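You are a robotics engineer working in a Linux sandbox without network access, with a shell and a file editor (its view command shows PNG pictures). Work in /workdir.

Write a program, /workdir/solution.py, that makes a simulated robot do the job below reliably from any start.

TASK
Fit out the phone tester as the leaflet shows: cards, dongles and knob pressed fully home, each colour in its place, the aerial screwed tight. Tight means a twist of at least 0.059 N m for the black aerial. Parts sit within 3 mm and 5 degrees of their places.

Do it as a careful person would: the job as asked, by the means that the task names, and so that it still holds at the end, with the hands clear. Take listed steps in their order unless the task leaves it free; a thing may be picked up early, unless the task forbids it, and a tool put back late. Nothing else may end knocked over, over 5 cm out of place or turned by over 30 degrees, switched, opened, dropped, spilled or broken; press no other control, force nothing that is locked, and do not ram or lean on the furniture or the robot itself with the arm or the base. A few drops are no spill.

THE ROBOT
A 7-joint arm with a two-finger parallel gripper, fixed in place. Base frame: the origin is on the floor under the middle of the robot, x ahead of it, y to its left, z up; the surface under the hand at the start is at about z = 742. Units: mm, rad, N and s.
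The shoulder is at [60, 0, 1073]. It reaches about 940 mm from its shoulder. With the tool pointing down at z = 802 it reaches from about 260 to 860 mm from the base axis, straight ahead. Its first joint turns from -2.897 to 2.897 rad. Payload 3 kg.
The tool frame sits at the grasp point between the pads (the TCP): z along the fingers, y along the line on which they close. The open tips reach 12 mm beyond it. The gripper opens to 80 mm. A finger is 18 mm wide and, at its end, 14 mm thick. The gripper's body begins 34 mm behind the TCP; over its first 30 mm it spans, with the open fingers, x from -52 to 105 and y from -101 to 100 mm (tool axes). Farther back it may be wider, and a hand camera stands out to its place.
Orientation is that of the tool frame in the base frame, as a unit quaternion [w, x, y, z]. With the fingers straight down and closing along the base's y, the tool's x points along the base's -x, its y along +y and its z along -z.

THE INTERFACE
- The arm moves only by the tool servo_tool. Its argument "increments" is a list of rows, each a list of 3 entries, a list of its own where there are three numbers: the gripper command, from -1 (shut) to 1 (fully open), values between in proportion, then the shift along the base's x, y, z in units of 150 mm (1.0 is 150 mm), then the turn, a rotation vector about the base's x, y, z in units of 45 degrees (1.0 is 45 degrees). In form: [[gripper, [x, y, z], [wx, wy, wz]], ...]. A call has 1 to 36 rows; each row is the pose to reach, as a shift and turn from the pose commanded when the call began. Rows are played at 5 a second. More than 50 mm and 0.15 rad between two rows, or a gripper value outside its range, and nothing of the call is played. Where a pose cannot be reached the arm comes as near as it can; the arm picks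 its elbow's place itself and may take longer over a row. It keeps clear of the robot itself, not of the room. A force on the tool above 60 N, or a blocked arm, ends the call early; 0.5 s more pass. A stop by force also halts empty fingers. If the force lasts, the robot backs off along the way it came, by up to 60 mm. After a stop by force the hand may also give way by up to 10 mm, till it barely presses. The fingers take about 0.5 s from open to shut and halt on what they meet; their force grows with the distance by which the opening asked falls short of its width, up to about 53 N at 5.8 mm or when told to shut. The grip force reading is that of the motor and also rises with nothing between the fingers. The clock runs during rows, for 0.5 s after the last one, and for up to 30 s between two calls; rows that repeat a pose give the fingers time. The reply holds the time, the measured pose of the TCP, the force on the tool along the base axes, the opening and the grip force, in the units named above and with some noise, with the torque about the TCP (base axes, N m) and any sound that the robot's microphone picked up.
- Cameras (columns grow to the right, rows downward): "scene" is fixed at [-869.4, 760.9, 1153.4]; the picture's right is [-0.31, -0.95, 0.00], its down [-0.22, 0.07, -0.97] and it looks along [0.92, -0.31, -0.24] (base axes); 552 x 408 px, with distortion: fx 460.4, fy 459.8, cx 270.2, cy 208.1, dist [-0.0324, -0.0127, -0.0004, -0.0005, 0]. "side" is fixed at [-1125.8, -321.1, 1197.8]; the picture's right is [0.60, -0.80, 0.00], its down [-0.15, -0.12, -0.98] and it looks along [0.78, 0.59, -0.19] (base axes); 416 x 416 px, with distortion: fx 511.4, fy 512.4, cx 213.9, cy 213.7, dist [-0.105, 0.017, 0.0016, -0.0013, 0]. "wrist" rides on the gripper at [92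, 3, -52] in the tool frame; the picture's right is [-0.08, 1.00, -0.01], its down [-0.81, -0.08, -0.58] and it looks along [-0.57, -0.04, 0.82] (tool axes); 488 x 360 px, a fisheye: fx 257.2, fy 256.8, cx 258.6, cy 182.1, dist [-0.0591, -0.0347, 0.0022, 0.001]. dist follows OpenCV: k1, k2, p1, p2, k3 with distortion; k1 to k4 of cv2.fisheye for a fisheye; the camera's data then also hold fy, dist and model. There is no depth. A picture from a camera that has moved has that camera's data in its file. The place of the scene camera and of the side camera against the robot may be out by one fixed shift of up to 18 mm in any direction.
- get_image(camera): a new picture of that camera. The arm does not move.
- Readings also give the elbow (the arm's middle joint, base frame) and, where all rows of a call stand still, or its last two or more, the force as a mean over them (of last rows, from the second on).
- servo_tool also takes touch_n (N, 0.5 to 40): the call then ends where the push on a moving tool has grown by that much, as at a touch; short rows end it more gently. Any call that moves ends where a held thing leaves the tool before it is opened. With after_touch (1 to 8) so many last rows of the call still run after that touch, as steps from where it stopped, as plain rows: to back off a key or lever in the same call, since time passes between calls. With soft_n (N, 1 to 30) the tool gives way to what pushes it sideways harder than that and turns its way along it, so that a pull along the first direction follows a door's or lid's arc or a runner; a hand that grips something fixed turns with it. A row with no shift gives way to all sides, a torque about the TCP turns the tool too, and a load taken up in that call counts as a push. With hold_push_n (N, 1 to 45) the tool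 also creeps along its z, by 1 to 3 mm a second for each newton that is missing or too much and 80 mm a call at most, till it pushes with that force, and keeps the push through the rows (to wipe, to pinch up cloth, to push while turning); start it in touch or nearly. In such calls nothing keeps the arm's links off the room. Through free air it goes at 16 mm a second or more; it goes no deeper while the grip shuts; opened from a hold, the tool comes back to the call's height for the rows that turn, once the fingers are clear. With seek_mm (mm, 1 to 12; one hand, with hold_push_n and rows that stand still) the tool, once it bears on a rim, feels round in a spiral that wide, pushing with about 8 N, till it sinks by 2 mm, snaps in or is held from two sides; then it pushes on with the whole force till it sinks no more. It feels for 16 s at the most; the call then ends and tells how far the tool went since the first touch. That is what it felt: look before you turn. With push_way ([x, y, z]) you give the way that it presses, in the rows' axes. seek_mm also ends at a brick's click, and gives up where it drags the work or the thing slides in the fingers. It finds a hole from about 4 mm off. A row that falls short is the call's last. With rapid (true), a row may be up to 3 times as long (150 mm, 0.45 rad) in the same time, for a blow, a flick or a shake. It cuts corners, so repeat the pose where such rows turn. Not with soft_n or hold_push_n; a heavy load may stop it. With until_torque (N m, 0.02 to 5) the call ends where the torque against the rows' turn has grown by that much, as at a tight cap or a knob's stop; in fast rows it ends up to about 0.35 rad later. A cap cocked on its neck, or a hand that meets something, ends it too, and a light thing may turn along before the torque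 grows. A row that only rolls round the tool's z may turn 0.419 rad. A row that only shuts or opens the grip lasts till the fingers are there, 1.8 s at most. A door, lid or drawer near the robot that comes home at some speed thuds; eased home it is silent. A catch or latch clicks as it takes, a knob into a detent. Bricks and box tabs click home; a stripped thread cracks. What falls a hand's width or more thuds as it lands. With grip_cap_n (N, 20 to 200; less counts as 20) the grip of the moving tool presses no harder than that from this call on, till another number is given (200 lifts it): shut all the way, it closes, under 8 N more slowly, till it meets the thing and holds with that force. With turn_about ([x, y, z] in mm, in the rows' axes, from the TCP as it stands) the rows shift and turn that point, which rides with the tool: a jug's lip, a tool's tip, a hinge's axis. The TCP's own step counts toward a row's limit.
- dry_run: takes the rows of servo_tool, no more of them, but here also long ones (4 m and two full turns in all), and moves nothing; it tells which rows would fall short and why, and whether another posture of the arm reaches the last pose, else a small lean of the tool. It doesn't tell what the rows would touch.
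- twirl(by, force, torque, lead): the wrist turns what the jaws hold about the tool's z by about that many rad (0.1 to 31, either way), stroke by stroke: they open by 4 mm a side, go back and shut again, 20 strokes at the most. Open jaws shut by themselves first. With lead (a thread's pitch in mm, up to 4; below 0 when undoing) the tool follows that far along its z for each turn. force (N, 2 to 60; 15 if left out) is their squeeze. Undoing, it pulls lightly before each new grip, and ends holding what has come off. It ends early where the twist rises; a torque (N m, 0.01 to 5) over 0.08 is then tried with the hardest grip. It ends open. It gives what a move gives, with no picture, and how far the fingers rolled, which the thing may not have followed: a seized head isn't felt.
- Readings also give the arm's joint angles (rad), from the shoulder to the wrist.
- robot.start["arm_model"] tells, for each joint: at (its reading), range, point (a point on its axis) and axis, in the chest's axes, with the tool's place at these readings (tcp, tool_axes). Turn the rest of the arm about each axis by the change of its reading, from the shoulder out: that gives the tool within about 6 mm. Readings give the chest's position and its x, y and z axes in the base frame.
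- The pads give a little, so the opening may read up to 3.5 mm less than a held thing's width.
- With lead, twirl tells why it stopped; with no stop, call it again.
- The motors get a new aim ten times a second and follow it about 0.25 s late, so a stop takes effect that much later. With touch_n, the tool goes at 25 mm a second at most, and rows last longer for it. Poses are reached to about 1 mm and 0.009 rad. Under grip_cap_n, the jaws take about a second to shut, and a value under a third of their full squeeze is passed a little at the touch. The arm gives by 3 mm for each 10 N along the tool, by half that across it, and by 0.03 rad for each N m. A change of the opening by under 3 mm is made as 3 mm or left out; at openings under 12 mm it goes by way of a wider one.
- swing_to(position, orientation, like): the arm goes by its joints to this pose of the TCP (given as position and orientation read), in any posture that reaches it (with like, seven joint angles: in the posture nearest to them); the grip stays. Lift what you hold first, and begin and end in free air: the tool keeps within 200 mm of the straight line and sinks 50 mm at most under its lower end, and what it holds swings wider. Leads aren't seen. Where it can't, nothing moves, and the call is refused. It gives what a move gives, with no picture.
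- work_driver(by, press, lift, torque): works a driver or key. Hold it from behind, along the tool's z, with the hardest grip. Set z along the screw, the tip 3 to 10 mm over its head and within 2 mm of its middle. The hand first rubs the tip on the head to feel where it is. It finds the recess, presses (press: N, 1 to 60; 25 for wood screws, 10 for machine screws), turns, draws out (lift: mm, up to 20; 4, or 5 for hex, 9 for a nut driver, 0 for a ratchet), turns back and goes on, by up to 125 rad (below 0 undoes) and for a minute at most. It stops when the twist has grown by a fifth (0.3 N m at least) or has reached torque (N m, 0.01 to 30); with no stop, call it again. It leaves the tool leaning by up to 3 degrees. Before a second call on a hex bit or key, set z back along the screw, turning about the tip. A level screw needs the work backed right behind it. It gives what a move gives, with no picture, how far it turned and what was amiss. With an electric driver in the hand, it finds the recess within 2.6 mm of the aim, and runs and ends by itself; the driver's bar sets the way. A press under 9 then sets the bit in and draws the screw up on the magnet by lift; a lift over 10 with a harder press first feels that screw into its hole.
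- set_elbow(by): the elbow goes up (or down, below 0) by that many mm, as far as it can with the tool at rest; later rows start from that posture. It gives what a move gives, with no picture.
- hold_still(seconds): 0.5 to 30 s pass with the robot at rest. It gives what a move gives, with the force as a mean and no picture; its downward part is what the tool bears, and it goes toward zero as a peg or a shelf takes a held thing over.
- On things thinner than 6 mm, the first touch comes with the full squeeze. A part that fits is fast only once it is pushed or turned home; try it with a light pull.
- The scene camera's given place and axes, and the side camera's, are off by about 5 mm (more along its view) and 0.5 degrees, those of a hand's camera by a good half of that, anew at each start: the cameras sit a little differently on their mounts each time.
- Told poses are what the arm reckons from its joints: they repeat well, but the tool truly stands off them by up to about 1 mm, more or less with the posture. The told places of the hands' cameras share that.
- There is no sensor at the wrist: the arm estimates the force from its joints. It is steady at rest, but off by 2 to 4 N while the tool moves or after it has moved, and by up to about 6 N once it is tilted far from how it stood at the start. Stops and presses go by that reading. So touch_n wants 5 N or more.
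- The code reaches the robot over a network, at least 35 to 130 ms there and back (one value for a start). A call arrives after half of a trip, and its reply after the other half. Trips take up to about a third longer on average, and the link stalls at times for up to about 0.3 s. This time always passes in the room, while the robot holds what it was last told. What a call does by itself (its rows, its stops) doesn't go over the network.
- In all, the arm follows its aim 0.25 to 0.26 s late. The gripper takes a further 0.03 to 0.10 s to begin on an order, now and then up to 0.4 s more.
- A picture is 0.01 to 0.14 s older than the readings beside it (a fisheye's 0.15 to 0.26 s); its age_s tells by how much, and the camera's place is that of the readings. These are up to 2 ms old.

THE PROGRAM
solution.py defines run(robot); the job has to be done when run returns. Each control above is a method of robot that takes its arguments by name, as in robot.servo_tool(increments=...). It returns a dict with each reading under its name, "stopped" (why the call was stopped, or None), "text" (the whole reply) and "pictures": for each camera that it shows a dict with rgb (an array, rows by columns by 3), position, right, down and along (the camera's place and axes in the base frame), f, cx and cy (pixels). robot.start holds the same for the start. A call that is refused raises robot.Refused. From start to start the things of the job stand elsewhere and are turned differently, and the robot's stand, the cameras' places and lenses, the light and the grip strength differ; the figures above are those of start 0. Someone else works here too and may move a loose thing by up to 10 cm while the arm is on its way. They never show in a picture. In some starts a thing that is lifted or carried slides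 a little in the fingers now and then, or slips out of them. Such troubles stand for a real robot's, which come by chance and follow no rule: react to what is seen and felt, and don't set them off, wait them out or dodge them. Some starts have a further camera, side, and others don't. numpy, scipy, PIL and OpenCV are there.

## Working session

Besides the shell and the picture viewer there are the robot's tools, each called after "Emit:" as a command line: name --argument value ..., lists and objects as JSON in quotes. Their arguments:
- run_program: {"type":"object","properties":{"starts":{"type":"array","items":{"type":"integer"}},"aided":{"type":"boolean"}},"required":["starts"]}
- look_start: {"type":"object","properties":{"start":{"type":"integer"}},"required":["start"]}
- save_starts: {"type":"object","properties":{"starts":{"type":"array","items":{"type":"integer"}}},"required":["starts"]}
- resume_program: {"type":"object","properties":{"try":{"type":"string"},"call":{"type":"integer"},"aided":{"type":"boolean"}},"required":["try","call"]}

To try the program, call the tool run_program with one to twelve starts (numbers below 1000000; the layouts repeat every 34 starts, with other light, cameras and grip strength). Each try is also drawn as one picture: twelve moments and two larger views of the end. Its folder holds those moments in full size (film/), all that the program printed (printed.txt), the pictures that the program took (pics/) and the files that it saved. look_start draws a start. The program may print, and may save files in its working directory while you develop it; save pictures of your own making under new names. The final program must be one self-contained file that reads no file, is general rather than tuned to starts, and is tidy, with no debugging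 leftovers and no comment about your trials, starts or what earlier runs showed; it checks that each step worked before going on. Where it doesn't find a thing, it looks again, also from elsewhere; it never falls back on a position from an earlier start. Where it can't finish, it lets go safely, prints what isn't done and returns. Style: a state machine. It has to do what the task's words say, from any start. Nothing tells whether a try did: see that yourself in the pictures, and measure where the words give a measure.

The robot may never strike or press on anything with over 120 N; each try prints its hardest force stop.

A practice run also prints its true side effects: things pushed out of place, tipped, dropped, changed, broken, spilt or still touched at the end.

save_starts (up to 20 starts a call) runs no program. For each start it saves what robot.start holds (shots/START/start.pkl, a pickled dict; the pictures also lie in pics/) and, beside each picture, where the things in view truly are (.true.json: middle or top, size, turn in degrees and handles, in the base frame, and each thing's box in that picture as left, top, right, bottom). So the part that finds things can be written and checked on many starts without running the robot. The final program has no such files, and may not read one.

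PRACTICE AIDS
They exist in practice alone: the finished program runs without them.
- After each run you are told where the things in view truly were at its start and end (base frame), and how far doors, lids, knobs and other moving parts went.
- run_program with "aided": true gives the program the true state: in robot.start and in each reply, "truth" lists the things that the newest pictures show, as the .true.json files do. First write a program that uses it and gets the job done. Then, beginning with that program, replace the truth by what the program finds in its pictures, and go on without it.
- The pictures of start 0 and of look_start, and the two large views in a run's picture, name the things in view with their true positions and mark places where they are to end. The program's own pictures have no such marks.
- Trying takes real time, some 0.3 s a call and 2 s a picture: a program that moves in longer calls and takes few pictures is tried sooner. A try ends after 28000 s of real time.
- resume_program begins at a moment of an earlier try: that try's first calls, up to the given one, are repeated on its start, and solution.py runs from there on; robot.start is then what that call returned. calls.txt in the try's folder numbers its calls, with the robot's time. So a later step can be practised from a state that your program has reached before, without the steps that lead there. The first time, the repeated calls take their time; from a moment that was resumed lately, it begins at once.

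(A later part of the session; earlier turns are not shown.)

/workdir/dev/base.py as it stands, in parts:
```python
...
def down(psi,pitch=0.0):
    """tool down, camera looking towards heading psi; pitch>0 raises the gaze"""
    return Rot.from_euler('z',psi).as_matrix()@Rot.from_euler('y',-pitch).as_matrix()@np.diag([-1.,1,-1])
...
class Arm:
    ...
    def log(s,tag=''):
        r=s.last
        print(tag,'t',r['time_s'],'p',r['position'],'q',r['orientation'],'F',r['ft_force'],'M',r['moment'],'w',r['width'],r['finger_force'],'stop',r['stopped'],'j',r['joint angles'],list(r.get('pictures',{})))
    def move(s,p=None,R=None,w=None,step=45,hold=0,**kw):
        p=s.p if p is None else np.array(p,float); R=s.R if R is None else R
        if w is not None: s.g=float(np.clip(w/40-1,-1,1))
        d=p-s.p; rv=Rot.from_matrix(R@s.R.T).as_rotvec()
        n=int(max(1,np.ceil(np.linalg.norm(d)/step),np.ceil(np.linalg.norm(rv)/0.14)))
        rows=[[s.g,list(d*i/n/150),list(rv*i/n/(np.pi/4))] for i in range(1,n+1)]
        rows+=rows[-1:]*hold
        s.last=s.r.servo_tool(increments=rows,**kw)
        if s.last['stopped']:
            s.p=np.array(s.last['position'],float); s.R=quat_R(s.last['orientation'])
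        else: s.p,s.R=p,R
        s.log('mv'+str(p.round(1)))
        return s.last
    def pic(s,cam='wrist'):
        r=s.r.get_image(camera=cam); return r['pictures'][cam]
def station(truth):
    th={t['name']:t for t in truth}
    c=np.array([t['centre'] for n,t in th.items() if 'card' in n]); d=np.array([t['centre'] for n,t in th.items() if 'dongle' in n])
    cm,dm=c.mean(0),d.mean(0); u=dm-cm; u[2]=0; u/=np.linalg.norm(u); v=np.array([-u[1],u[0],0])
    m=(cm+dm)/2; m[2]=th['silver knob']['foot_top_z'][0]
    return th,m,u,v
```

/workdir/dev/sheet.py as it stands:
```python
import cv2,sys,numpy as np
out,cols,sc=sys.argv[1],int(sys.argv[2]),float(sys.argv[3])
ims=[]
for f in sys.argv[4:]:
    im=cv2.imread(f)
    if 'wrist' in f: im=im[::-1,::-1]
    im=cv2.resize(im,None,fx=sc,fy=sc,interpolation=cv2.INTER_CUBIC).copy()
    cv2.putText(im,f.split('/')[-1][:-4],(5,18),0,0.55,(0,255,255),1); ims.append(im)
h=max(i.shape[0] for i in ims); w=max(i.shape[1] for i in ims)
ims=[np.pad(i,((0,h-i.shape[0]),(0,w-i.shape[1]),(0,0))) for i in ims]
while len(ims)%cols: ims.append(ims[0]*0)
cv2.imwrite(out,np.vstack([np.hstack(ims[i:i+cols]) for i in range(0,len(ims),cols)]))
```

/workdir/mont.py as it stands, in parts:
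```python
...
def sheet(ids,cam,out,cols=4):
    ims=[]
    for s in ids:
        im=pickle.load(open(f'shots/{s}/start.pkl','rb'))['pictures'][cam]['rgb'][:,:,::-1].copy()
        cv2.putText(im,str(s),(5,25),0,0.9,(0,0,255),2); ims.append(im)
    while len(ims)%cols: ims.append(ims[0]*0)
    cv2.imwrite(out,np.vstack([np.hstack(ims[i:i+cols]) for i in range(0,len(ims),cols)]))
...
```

View /workdir/v/a.png

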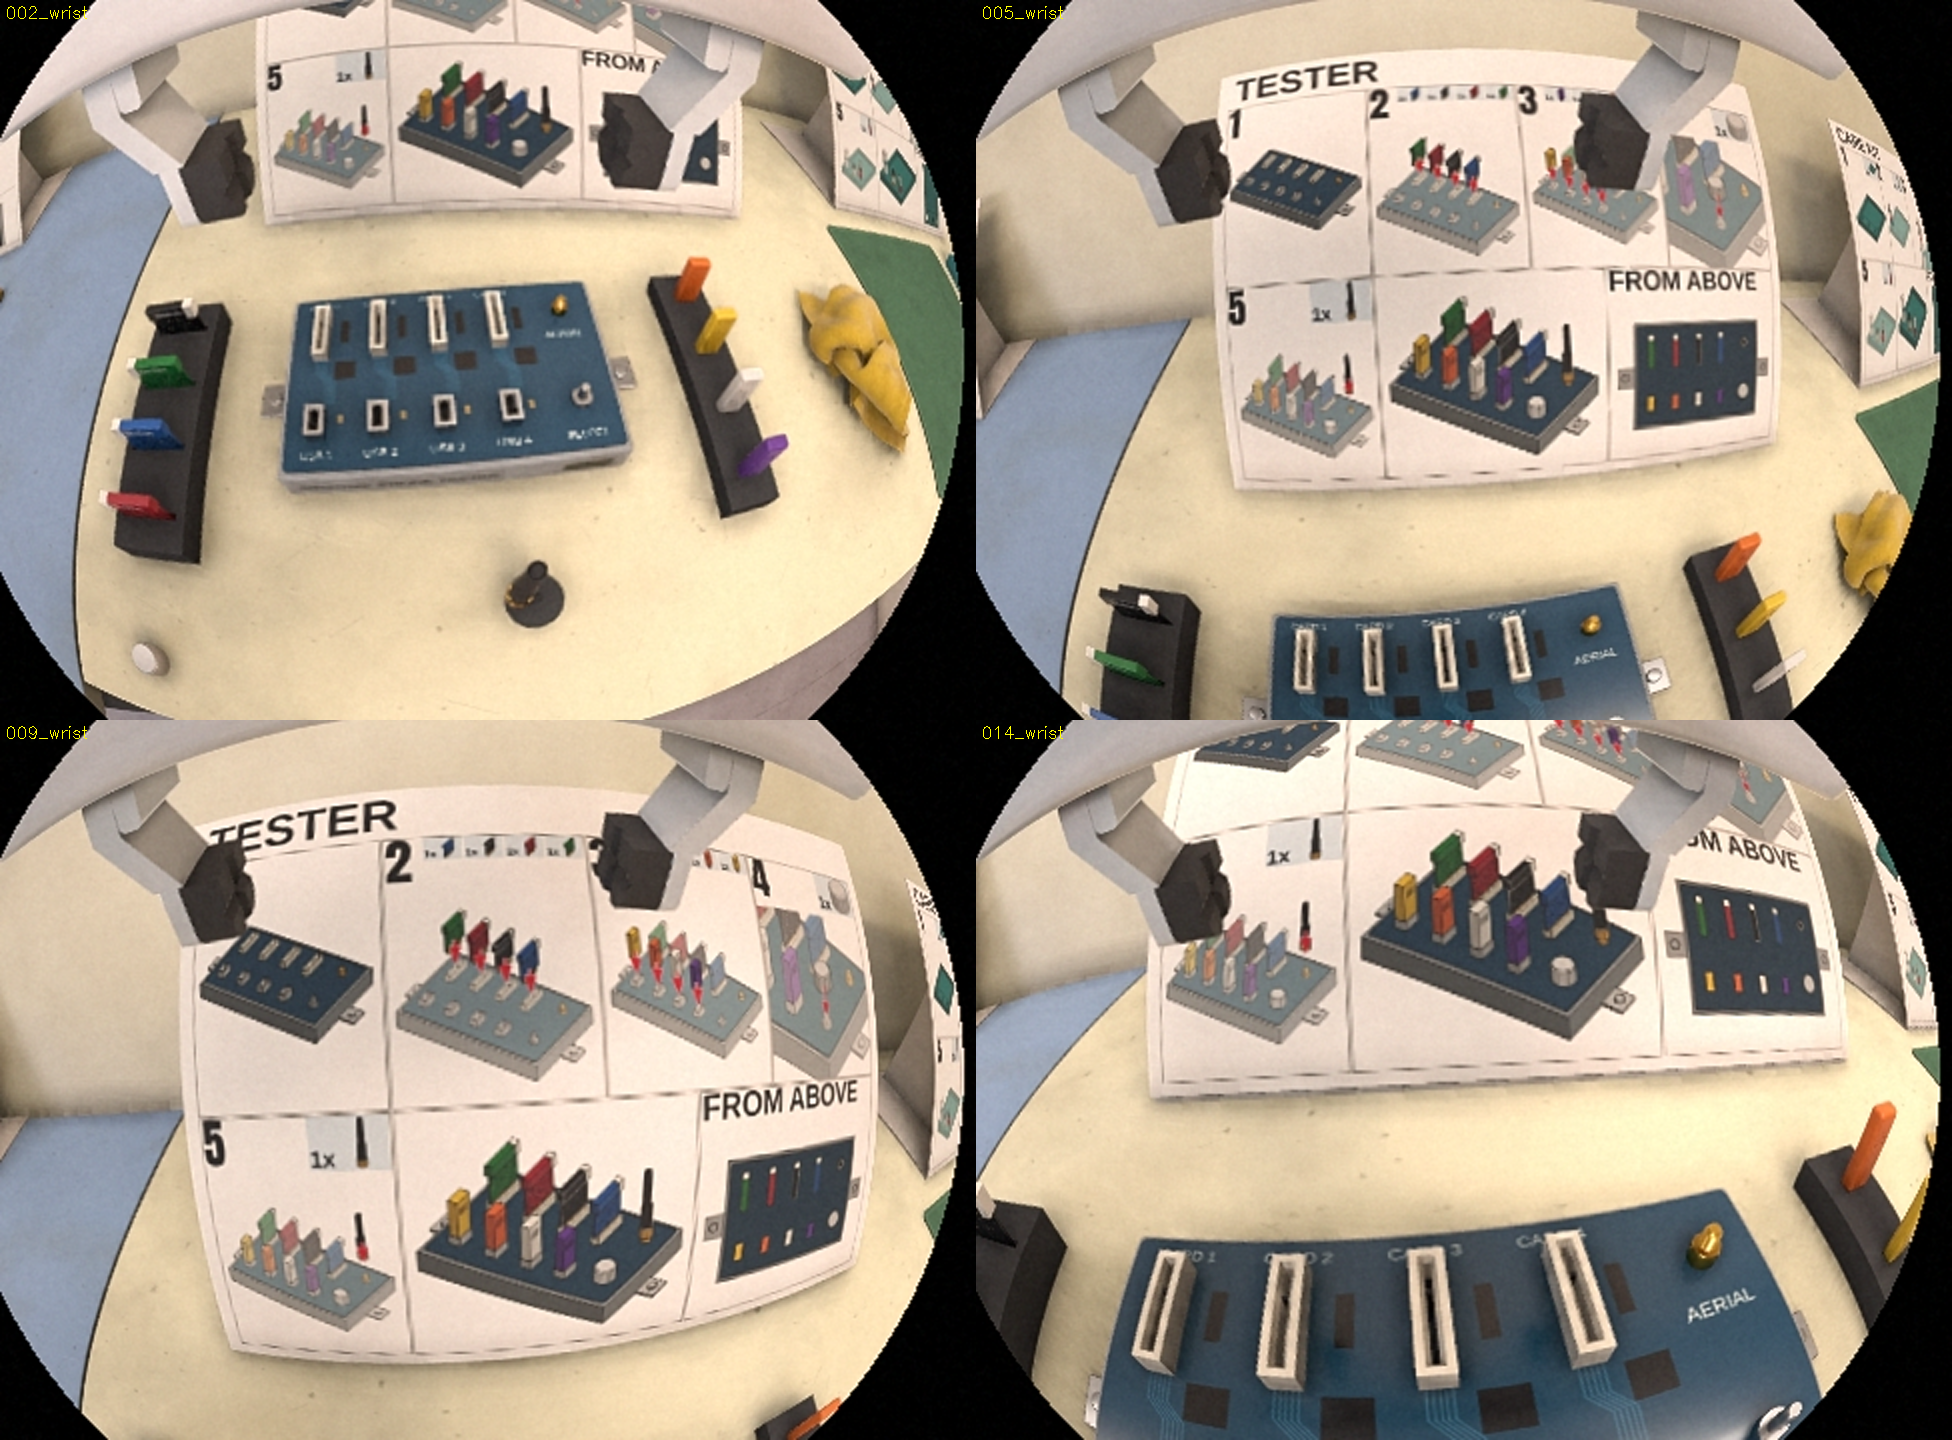

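```bash
cd /workdir; python3 - <<'E'
import re
s=open('dev/base.py').read()
s=s.replace("if s.last['stopped']:\n","if s.last['stopped'] or np.linalg.norm(p-s.last['position'])>15:\n            print(s.last['text'])\n")
s=s.replace(",'j',r['joint angles'],list(r.get('pictures',{})))",")").replace("'q',r['orientation'],","")
open('dev/base.py','w').write(s)
E
cat dev/base.py > solution.py; cat >> solution.py <<'E'
def run(robot):
    tr=robot.start['truth']
    th,m,u,v=station(tr); z=np.array([0,0,1.]); psi=np.arctan2(v[1],v[0])
    P=lambda a,b,c:m+a*u+b*v+c*z
    a=Arm(robot); a.log=lambda t:None
    a.move(P(0,-60,230),down(psi),hold=2); a.pic()
    a.move(P(0,60,270),down(psi,0.35),hold=2); a.pic()
    for uu in (-50,60,160):
        a.move(P(uu,230,250),down(psi,0.4),hold=2); a.pic()
    a.move(P(140,100,250))
    for uu in (140,0,-140):
        a.move(P(uu,140,110),down(psi,0.4),hold=2); a.pic()
    a.move(P(-185,0,110),down(psi),hold=2); a.pic()
    a.move(P(-185,-70,50),down(psi),hold=2); a.pic()
    a.move(P(-185,-70,100))
    a.move(P(-185,0,80),down(psi+np.pi/2),hold=2); a.pic()
    a.move(P(-50,0,90),down(psi))
    a.move(P(-20,70,65),down(psi),hold=2); a.pic()
    a.move(P(80,30,65),down(psi),hold=2); a.pic()
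    a.move(P(50,0,100),down(psi),hold=2); a.pic()
    a.move(P(185,0,100),down(psi),hold=2); a.pic()
    a.move(P(185,-70,50),down(psi),hold=2); a.pic()
    a.move(P(185,-70,100))
    a.move(P(185,0,80),down(psi+np.pi/2),hold=2); a.pic()
    a.move(P(60,0,70),down(psi+np.pi/2),hold=2); a.pic()
    a.move(P(80,0,120))
    a.move(P(40,-140,110),down(psi),hold=2); a.pic()
    a.move(P(40,-120,60),down(psi),hold=2); a.pic()
    a.move(P(40,-120,120))
    k=np.array(th['silver knob']['centre'])
    a.move(k+[0,0,110]); a.move(k+[0,0,20]+30*v,hold=2); a.pic()
    a.move(k+[0,0,150])
E
```

```text
(no output)
```

Emit:
run_program --starts '[13]' --aided true

```text
start 13: the program ran to its end; ended at 52 s after 50 calls; force stops 0; side effects: none; picture: runs/005_start13/film.png
truly, at the start (base frame, mm): green test card middle [103.0, 721.0, 769.0], turned 36.0 degrees; red test card middle [67.0, 694.0, 769.0], turned 36.0 degrees; black test card middle [141.0, 748.0, 769.0], turned -144.0 degrees; blue test card middle [30.0, 666.0, 769.0], turned 36.0 degrees; yellow dongle middle [323.0, 423.0, 772.0], turned -144.0 degrees; orange dongle middle [286.0, 396.0, 772.0], turned -144.0 degrees; white dongle middle [360.0, 450.0, 772.0], turned 36.0 degrees; purple dongle middle [249.0, 368.0, 772.0], turned 36.0 degrees; black aerial middle [122.0, 455.0, 785.0], turned -54.0 degrees; silver knob middle [-21.0, 565.0, 749.0], turned 15.0 degrees
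truly, at the end (base frame, mm): green test card middle [103.0, 721.0, 769.0], turned 36.0 degrees; red test card middle [67.0, 694.0, 769.0], turned 36.0 degrees; black test card middle [141.0, 748.0, 769.0], turned -144.0 degrees; blue test card middle [30.0, 666.0, 769.0], turned 36.0 degrees; yellow dongle middle [323.0, 423.0, 772.0], turned -144.0 degrees; orange dongle middle [286.0, 396.0, 772.0], turned -144.0 degrees; white dongle middle [360.0, 450.0, 772.0], turned 36.0 degrees; purple dongle middle [249.0, 368.0, 772.0], turned 36.0 degrees; black aerial middle [122.0, 455.0, 785.0], turned -54.0 degrees; silver knob middle [-21.0, 565.0, 749.0], turned 15.0 degrees
```

```bash
cd /workdir/runs/005_start13/pics; F=($(ls *_wrist.png)); echo ${F[@]}; S="python3 /workdir/dev/sheet.py"; $S /workdir/v/a.png 2 2 ${F[3]} ${F[4]} ${F[5]} ${F[6]};  $S /workdir/v/b.png 2 2 ${F[10]} ${F[11]} ${F[12]} ${F[13]}; $S /workdir/v/c.png 2 2 ${F[16]} ${F[18]} ${F[20]} ${F[21]}
```

```text
000_wrist.png 002_wrist.png 004_wrist.png 007_wrist.png 009_wrist.png 011_wrist.png 015_wrist.png 017_wrist.png 019_wrist.png 022_wrist.png 024_wrist.png 028_wrist.png 031_wrist.png 034_wrist.png 036_wrist.png 038_wrist.png 040_wrist.png 044_wrist.png 047_wrist.png 050_wrist.png 053_wrist.png 057_wrist.png
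```

View /workdir/v/a.png

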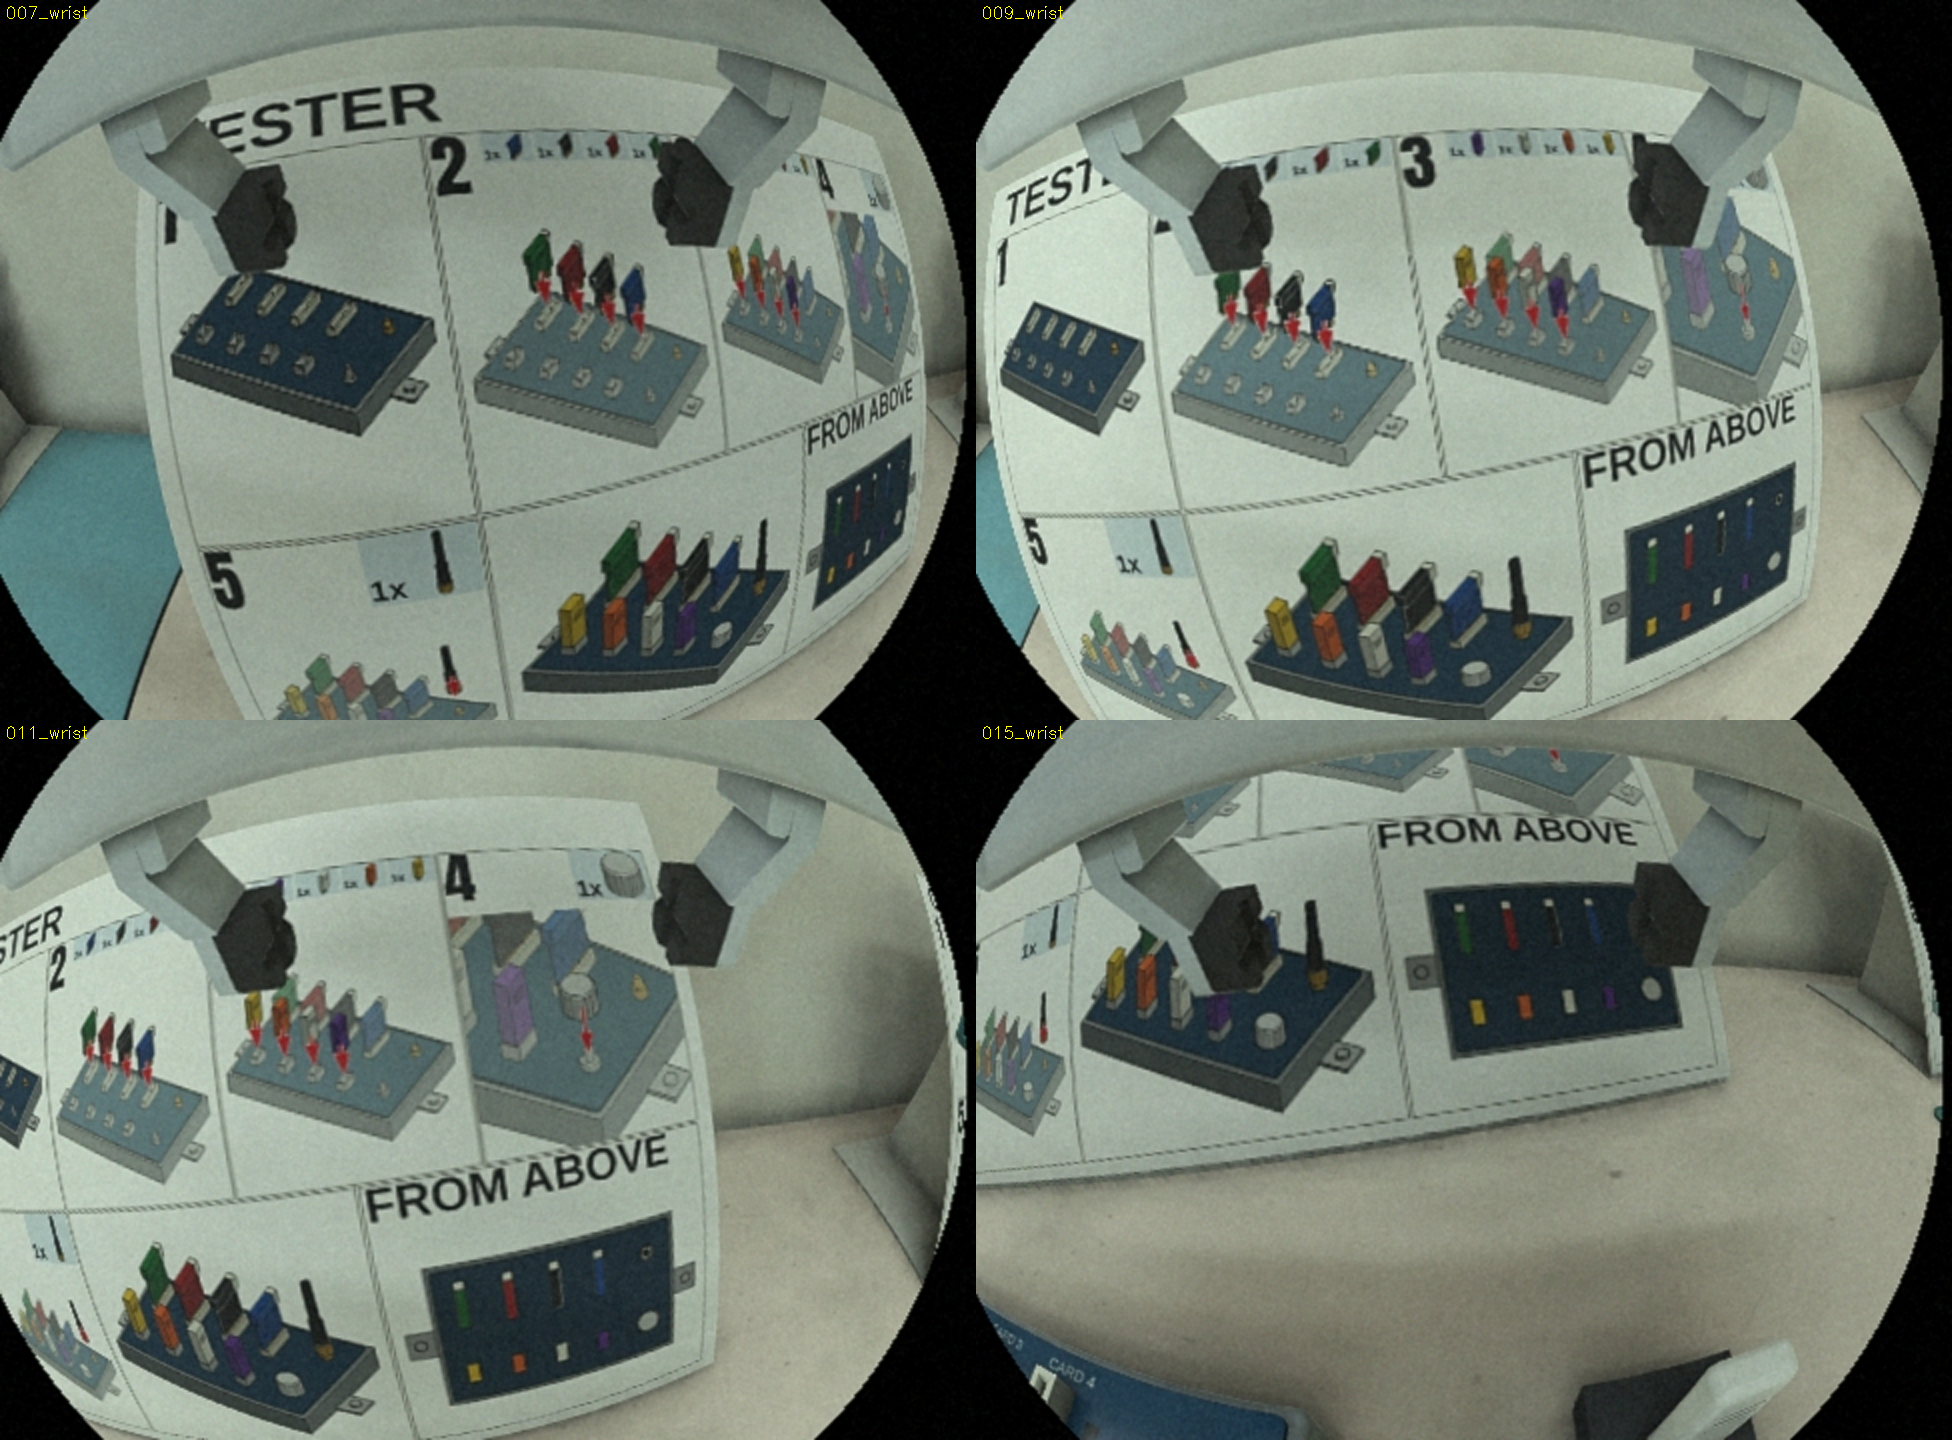

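View /workdir/v/b.png

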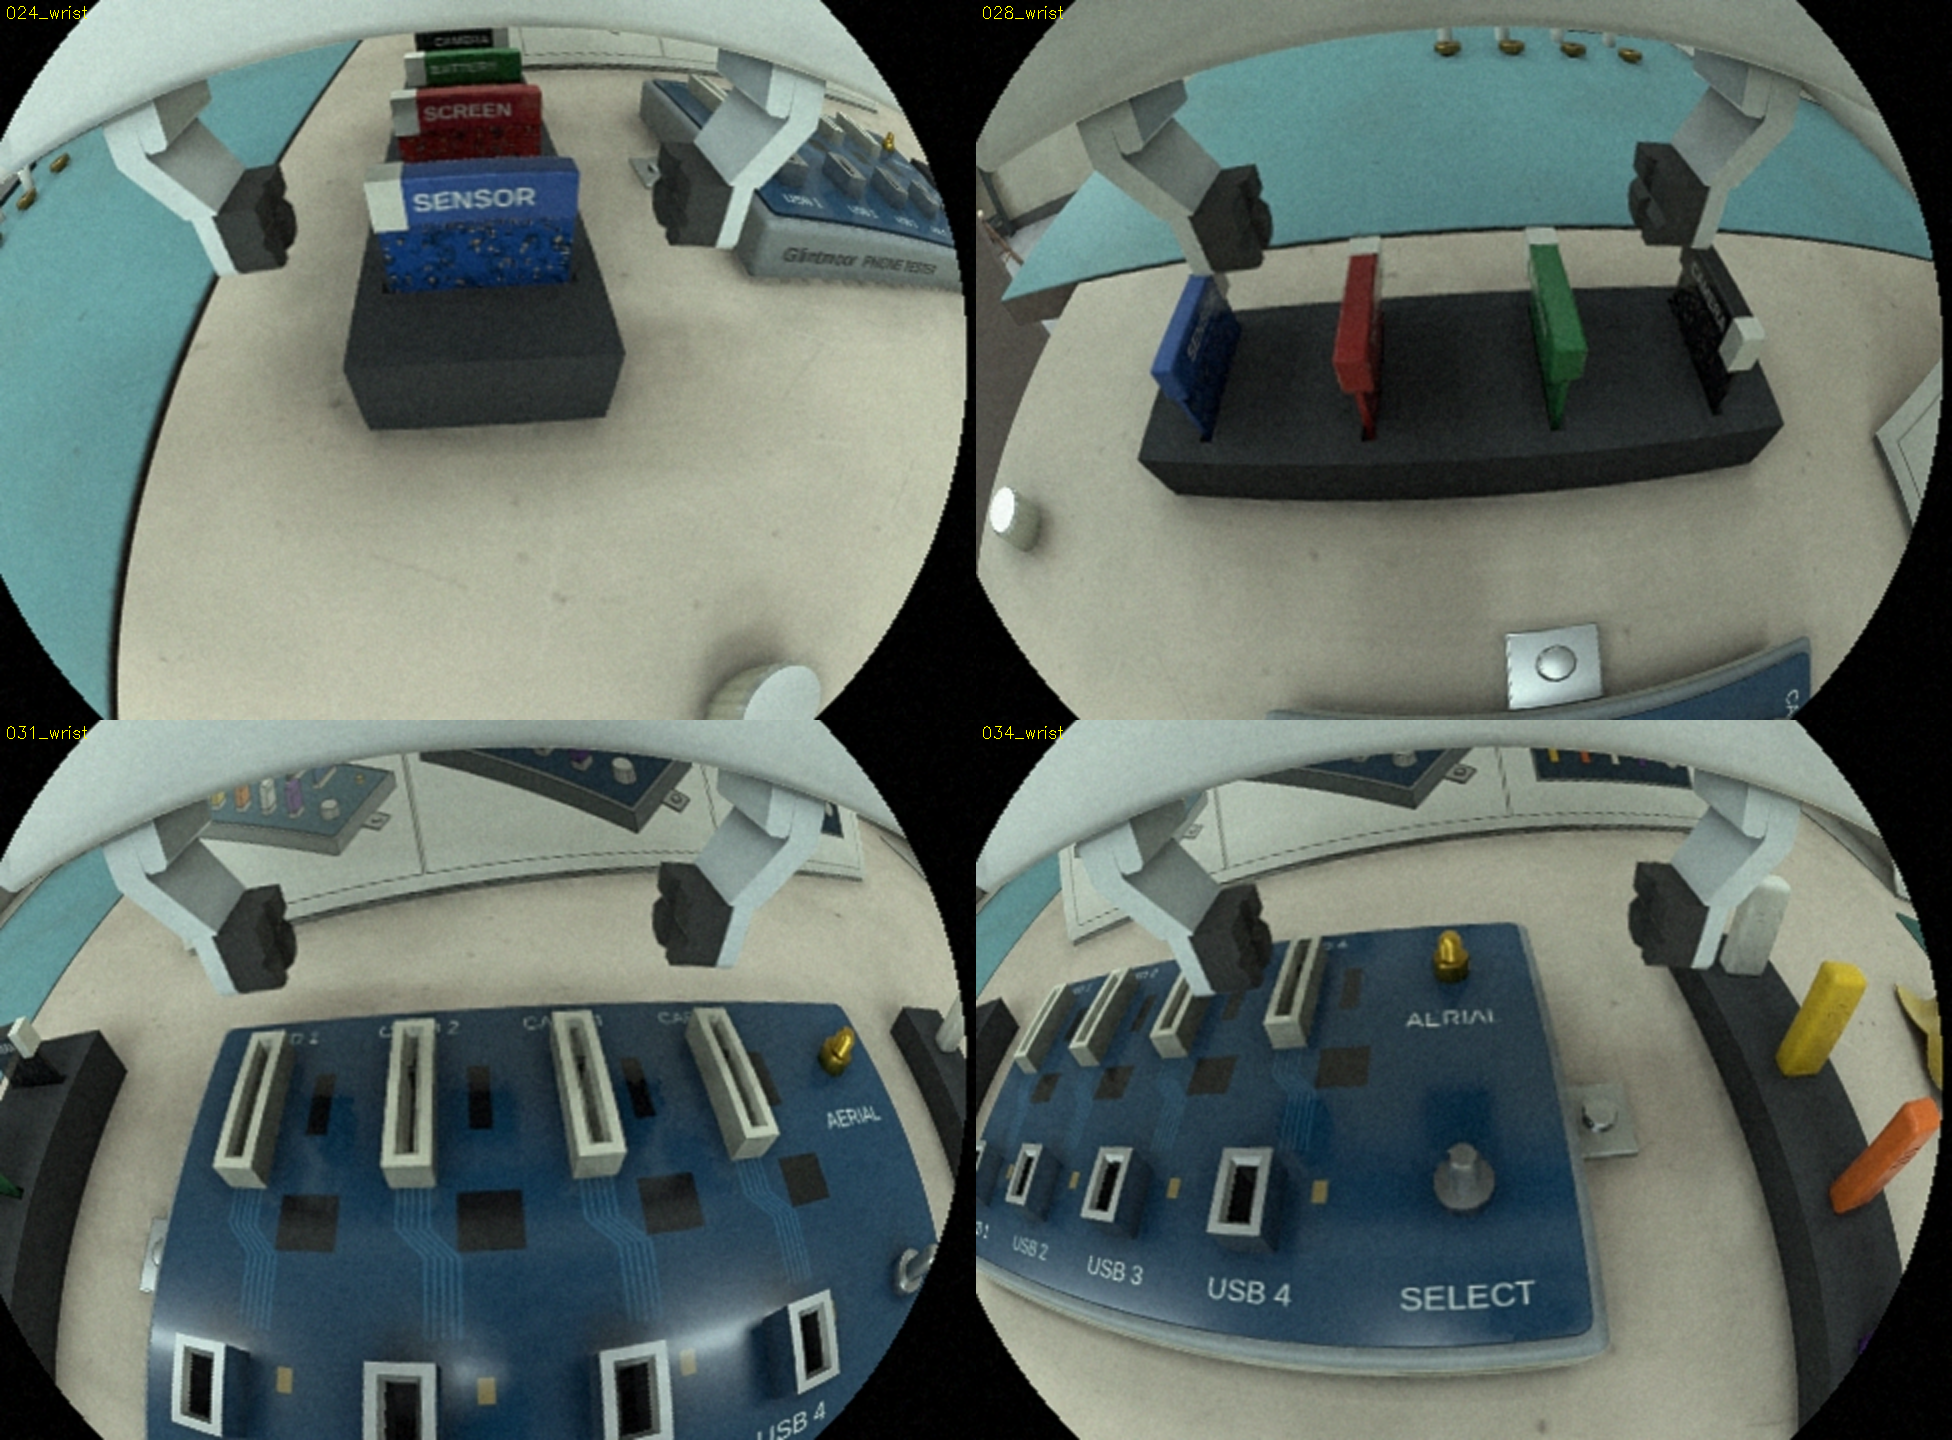

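View /workdir/v/c.png

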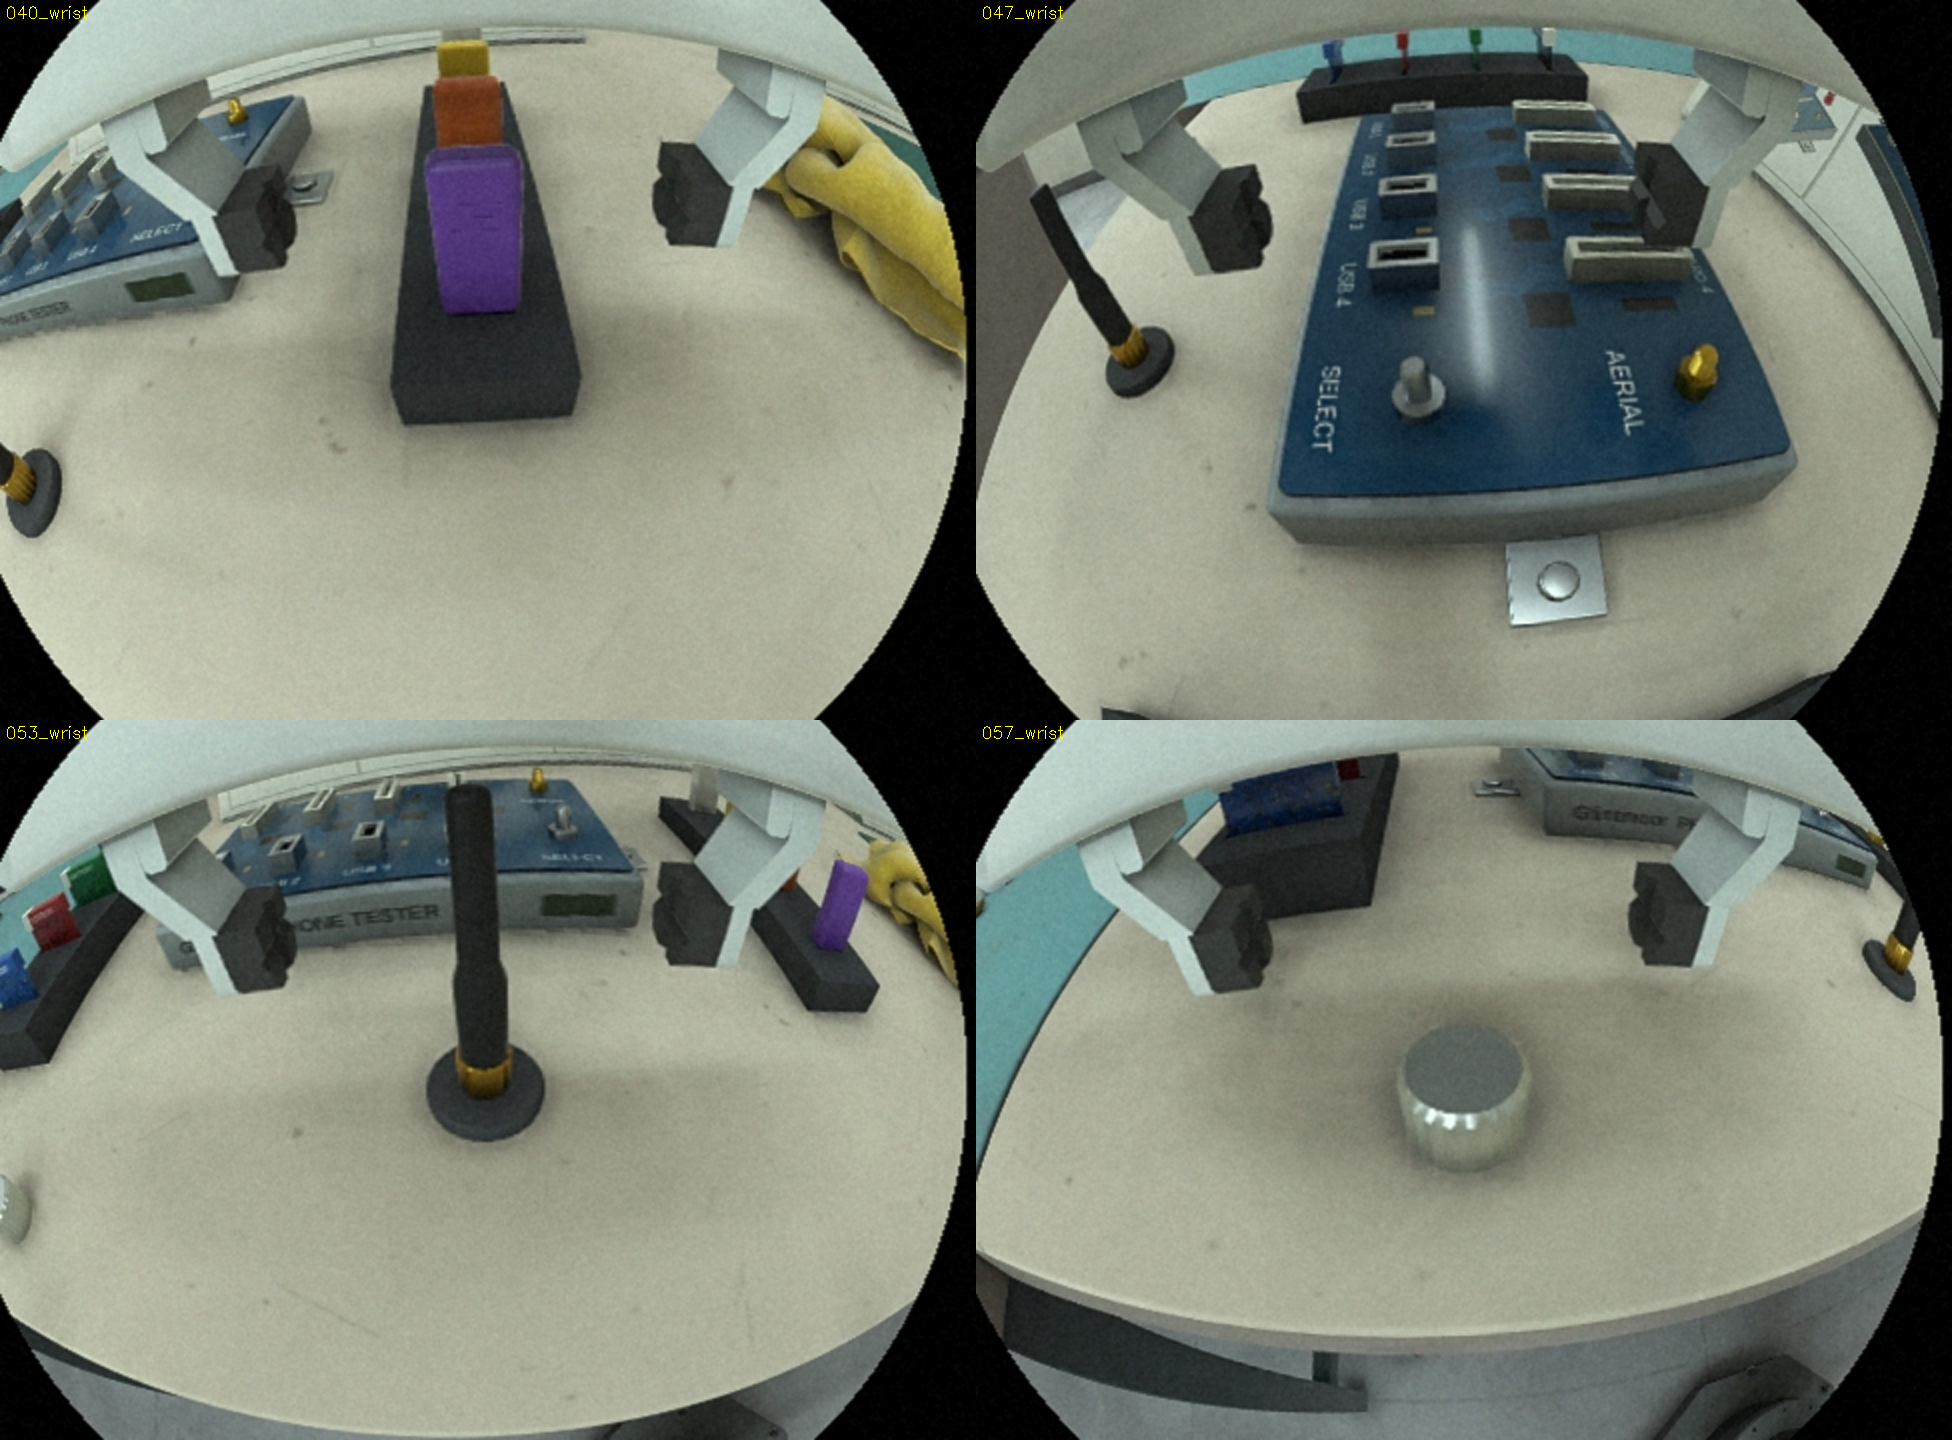

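```bash
cd /workdir
cat > dev/cam.py <<'E'
import numpy as np, cv2, json, glob, pickle
from scipy.spatial.transform import Rotation as Rot
def load(f):
    d=json.load(open(f[:-4]+'.json')); d={k:(np.array(v,float) if isinstance(v,list) else v) for k,v in d.items()}
    d['rgb']=cv2.imread(f)[:,:,::-1].copy(); return d
def proj(c,P,cal=np.zeros(6)):
    A=np.array([c['right'],c['down'],c['along']])
    X=((np.asarray(P,float)-c['position'])@A.T-cal[:3])@Rot.from_rotvec(cal[3:]).as_matrix()
    r=np.hypot(X[...,0],X[...,1])+1e-9; t=np.arctan2(r,X[...,2]); k=c['dist']; t2=t*t
    td=t*(1+t2*(k[0]+t2*(k[1]+t2*(k[2]+t2*k[3]))))
    td=np.where(t>1.25,10,td)
    return np.stack([c['f']*td*X[...,0]/r+c['cx'],c['fy']*td*X[...,1]/r+c['cy']],-1)
def ortho(c,o,a,b,ra,rb,res,cal=np.zeros(6)):
    A,B=np.meshgrid(np.arange(ra[0],ra[1],res),np.arange(rb[1],rb[0],-res))
    uv=proj(c,o+A[...,None]*a+B[...,None]*b,cal).astype(np.float32)
    return cv2.remap(c['rgb'],uv[...,0],uv[...,1],cv2.INTER_CUBIC)
def grid(im,ra,rb,res,st=10):
    im=im.copy(); ov=im.copy()
    for x in range(int(np.ceil(ra[0]/st))*st,int(ra[1]),st):
        X=int((x-ra[0])/res); cv2.line(ov,(X,0),(X,9999),(255,255,0),1); cv2.putText(im,str(x),(X+1,10),0,0.35,(255,0,0),1);cv2.putText(ov,str(x),(X+1,10),0,0.35,(255,0,0),1)
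    for y in range(int(np.ceil(rb[0]/st))*st,int(rb[1]),st):
        Y=int((rb[1]-y)/res); cv2.line(ov,(0,Y),(9999,Y),(255,255,0),1); cv2.putText(im,str(y),(0,Y-1),0,0.35,(255,0,0),1);cv2.putText(ov,str(y),(0,Y-1),0,0.35,(255,0,0),1)
    return cv2.addWeighted(im,.8,ov,.2,0)
def truth(s):
    th={}
    for f in glob.glob(f'/workdir/shots/{s}/pics/*.true.json'):
        for t in json.load(open(f))['things']: th[t['name']]=t
    return th
def save(f,im): cv2.imwrite(f,np.ascontiguousarray(im[:,:,::-1]))
E
cat > dev/t1.py <<'E'
from cam import *; from base import station
th,m,u,v=station(truth(13).values()); z=np.array([0,0,1.]); print(m,u)
c=load('/workdir/runs/005_start13/pics/036_wrist.png')
ra,rb=(-125,125),(-75,75)
a=grid(ortho(c,m+26*z,u,v,ra,rb,.2),ra,rb,.2)
save('/workdir/v/a.png',a)
E
cd dev; python3 t1.py
```

```text
[194.875 558.25  741.   ] [ 0.59262263 -0.80548024  0.        ]
```

View /workdir/v/a.png

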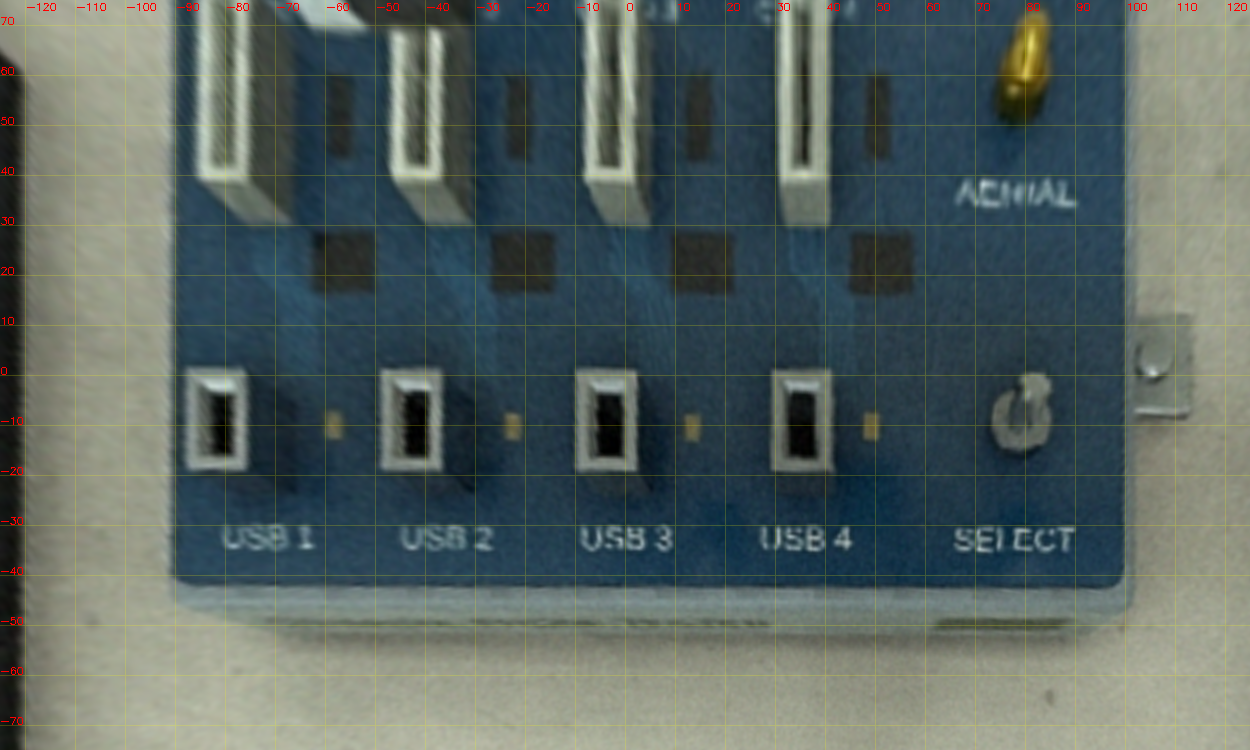

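```bash
cd /workdir; cat dev/base.py > solution.py; cat >> solution.py <<'E'
def run(robot):
    tr=robot.start['truth']
    th,m,u,v=station(tr); z=np.array([0,0,1.]); psi=np.arctan2(v[1],v[0])
    P=lambda a,b,c:m+a*u+b*v+c*z
    a=Arm(robot); a.log=lambda t:None
    out=[]
    def look(tag,p,h,pitch=0):
        a.move(p,down(psi+np.radians(h),pitch),hold=2); c=dict(a.pic()); c['tag']=tag; c['tcp']=a.last['position']; c['q']=a.last['orientation']; c['j']=a.last['joint angles']; out.append(c)
    look('high',P(0,0,300),0)
    look('high',P(0,-40,300),0,-0.4)
    look('leaf',P(0,40,250),0,0.4)
    look('leaf',P(100,100,200),0,0.3)
    look('t',P(0,20,140),0)
    look('t',P(0,20,85),0)
    look('t',P(0,20,100),0,-0.5)
    look('t',P(0,-50,110),0,0.3)
    look('t',P(0,10,110),-70)
    look('t',P(0,10,110),70)
    look('t',P(0,-10,120),140)
    look('c',P(-185,-20,100),90)
    look('c',P(-185,0,130),0)
    look('c',P(-185,-40,90),0)
    look('c',P(-185,-20,100),-70)
    a.move(P(0,0,140),down(psi))
    look('d',P(185,-20,100),90)
    look('d',P(185,0,130),0)
    look('d',P(185,-40,90),0)
    look('d',P(185,-20,100),-90)
    look('s',P(80,30,75),0)
    look('s',P(80,10,75),90)
    a.move(P(40,-50,140),down(psi))
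    look('a',P(40,-120,110),0)
    look('a',P(40,-120,110),90)
    k=np.array(th['silver knob']['centre'])
    look('k',k+[0,0,110],70)
    look('k',k+[0,0,110],0)
    look('k',k+[0,0,50],0)
    a.move(k+[0,0,150])
    pickle.dump(dict(views=out,truth=tr),open('views.pkl','wb'))
    print(robot.dry_run(increments=[[1,[0,0,0],[0,0,-3]],[1,[5,0,0],[0,0,-3]]]))
E
```

```text
(no output)
```

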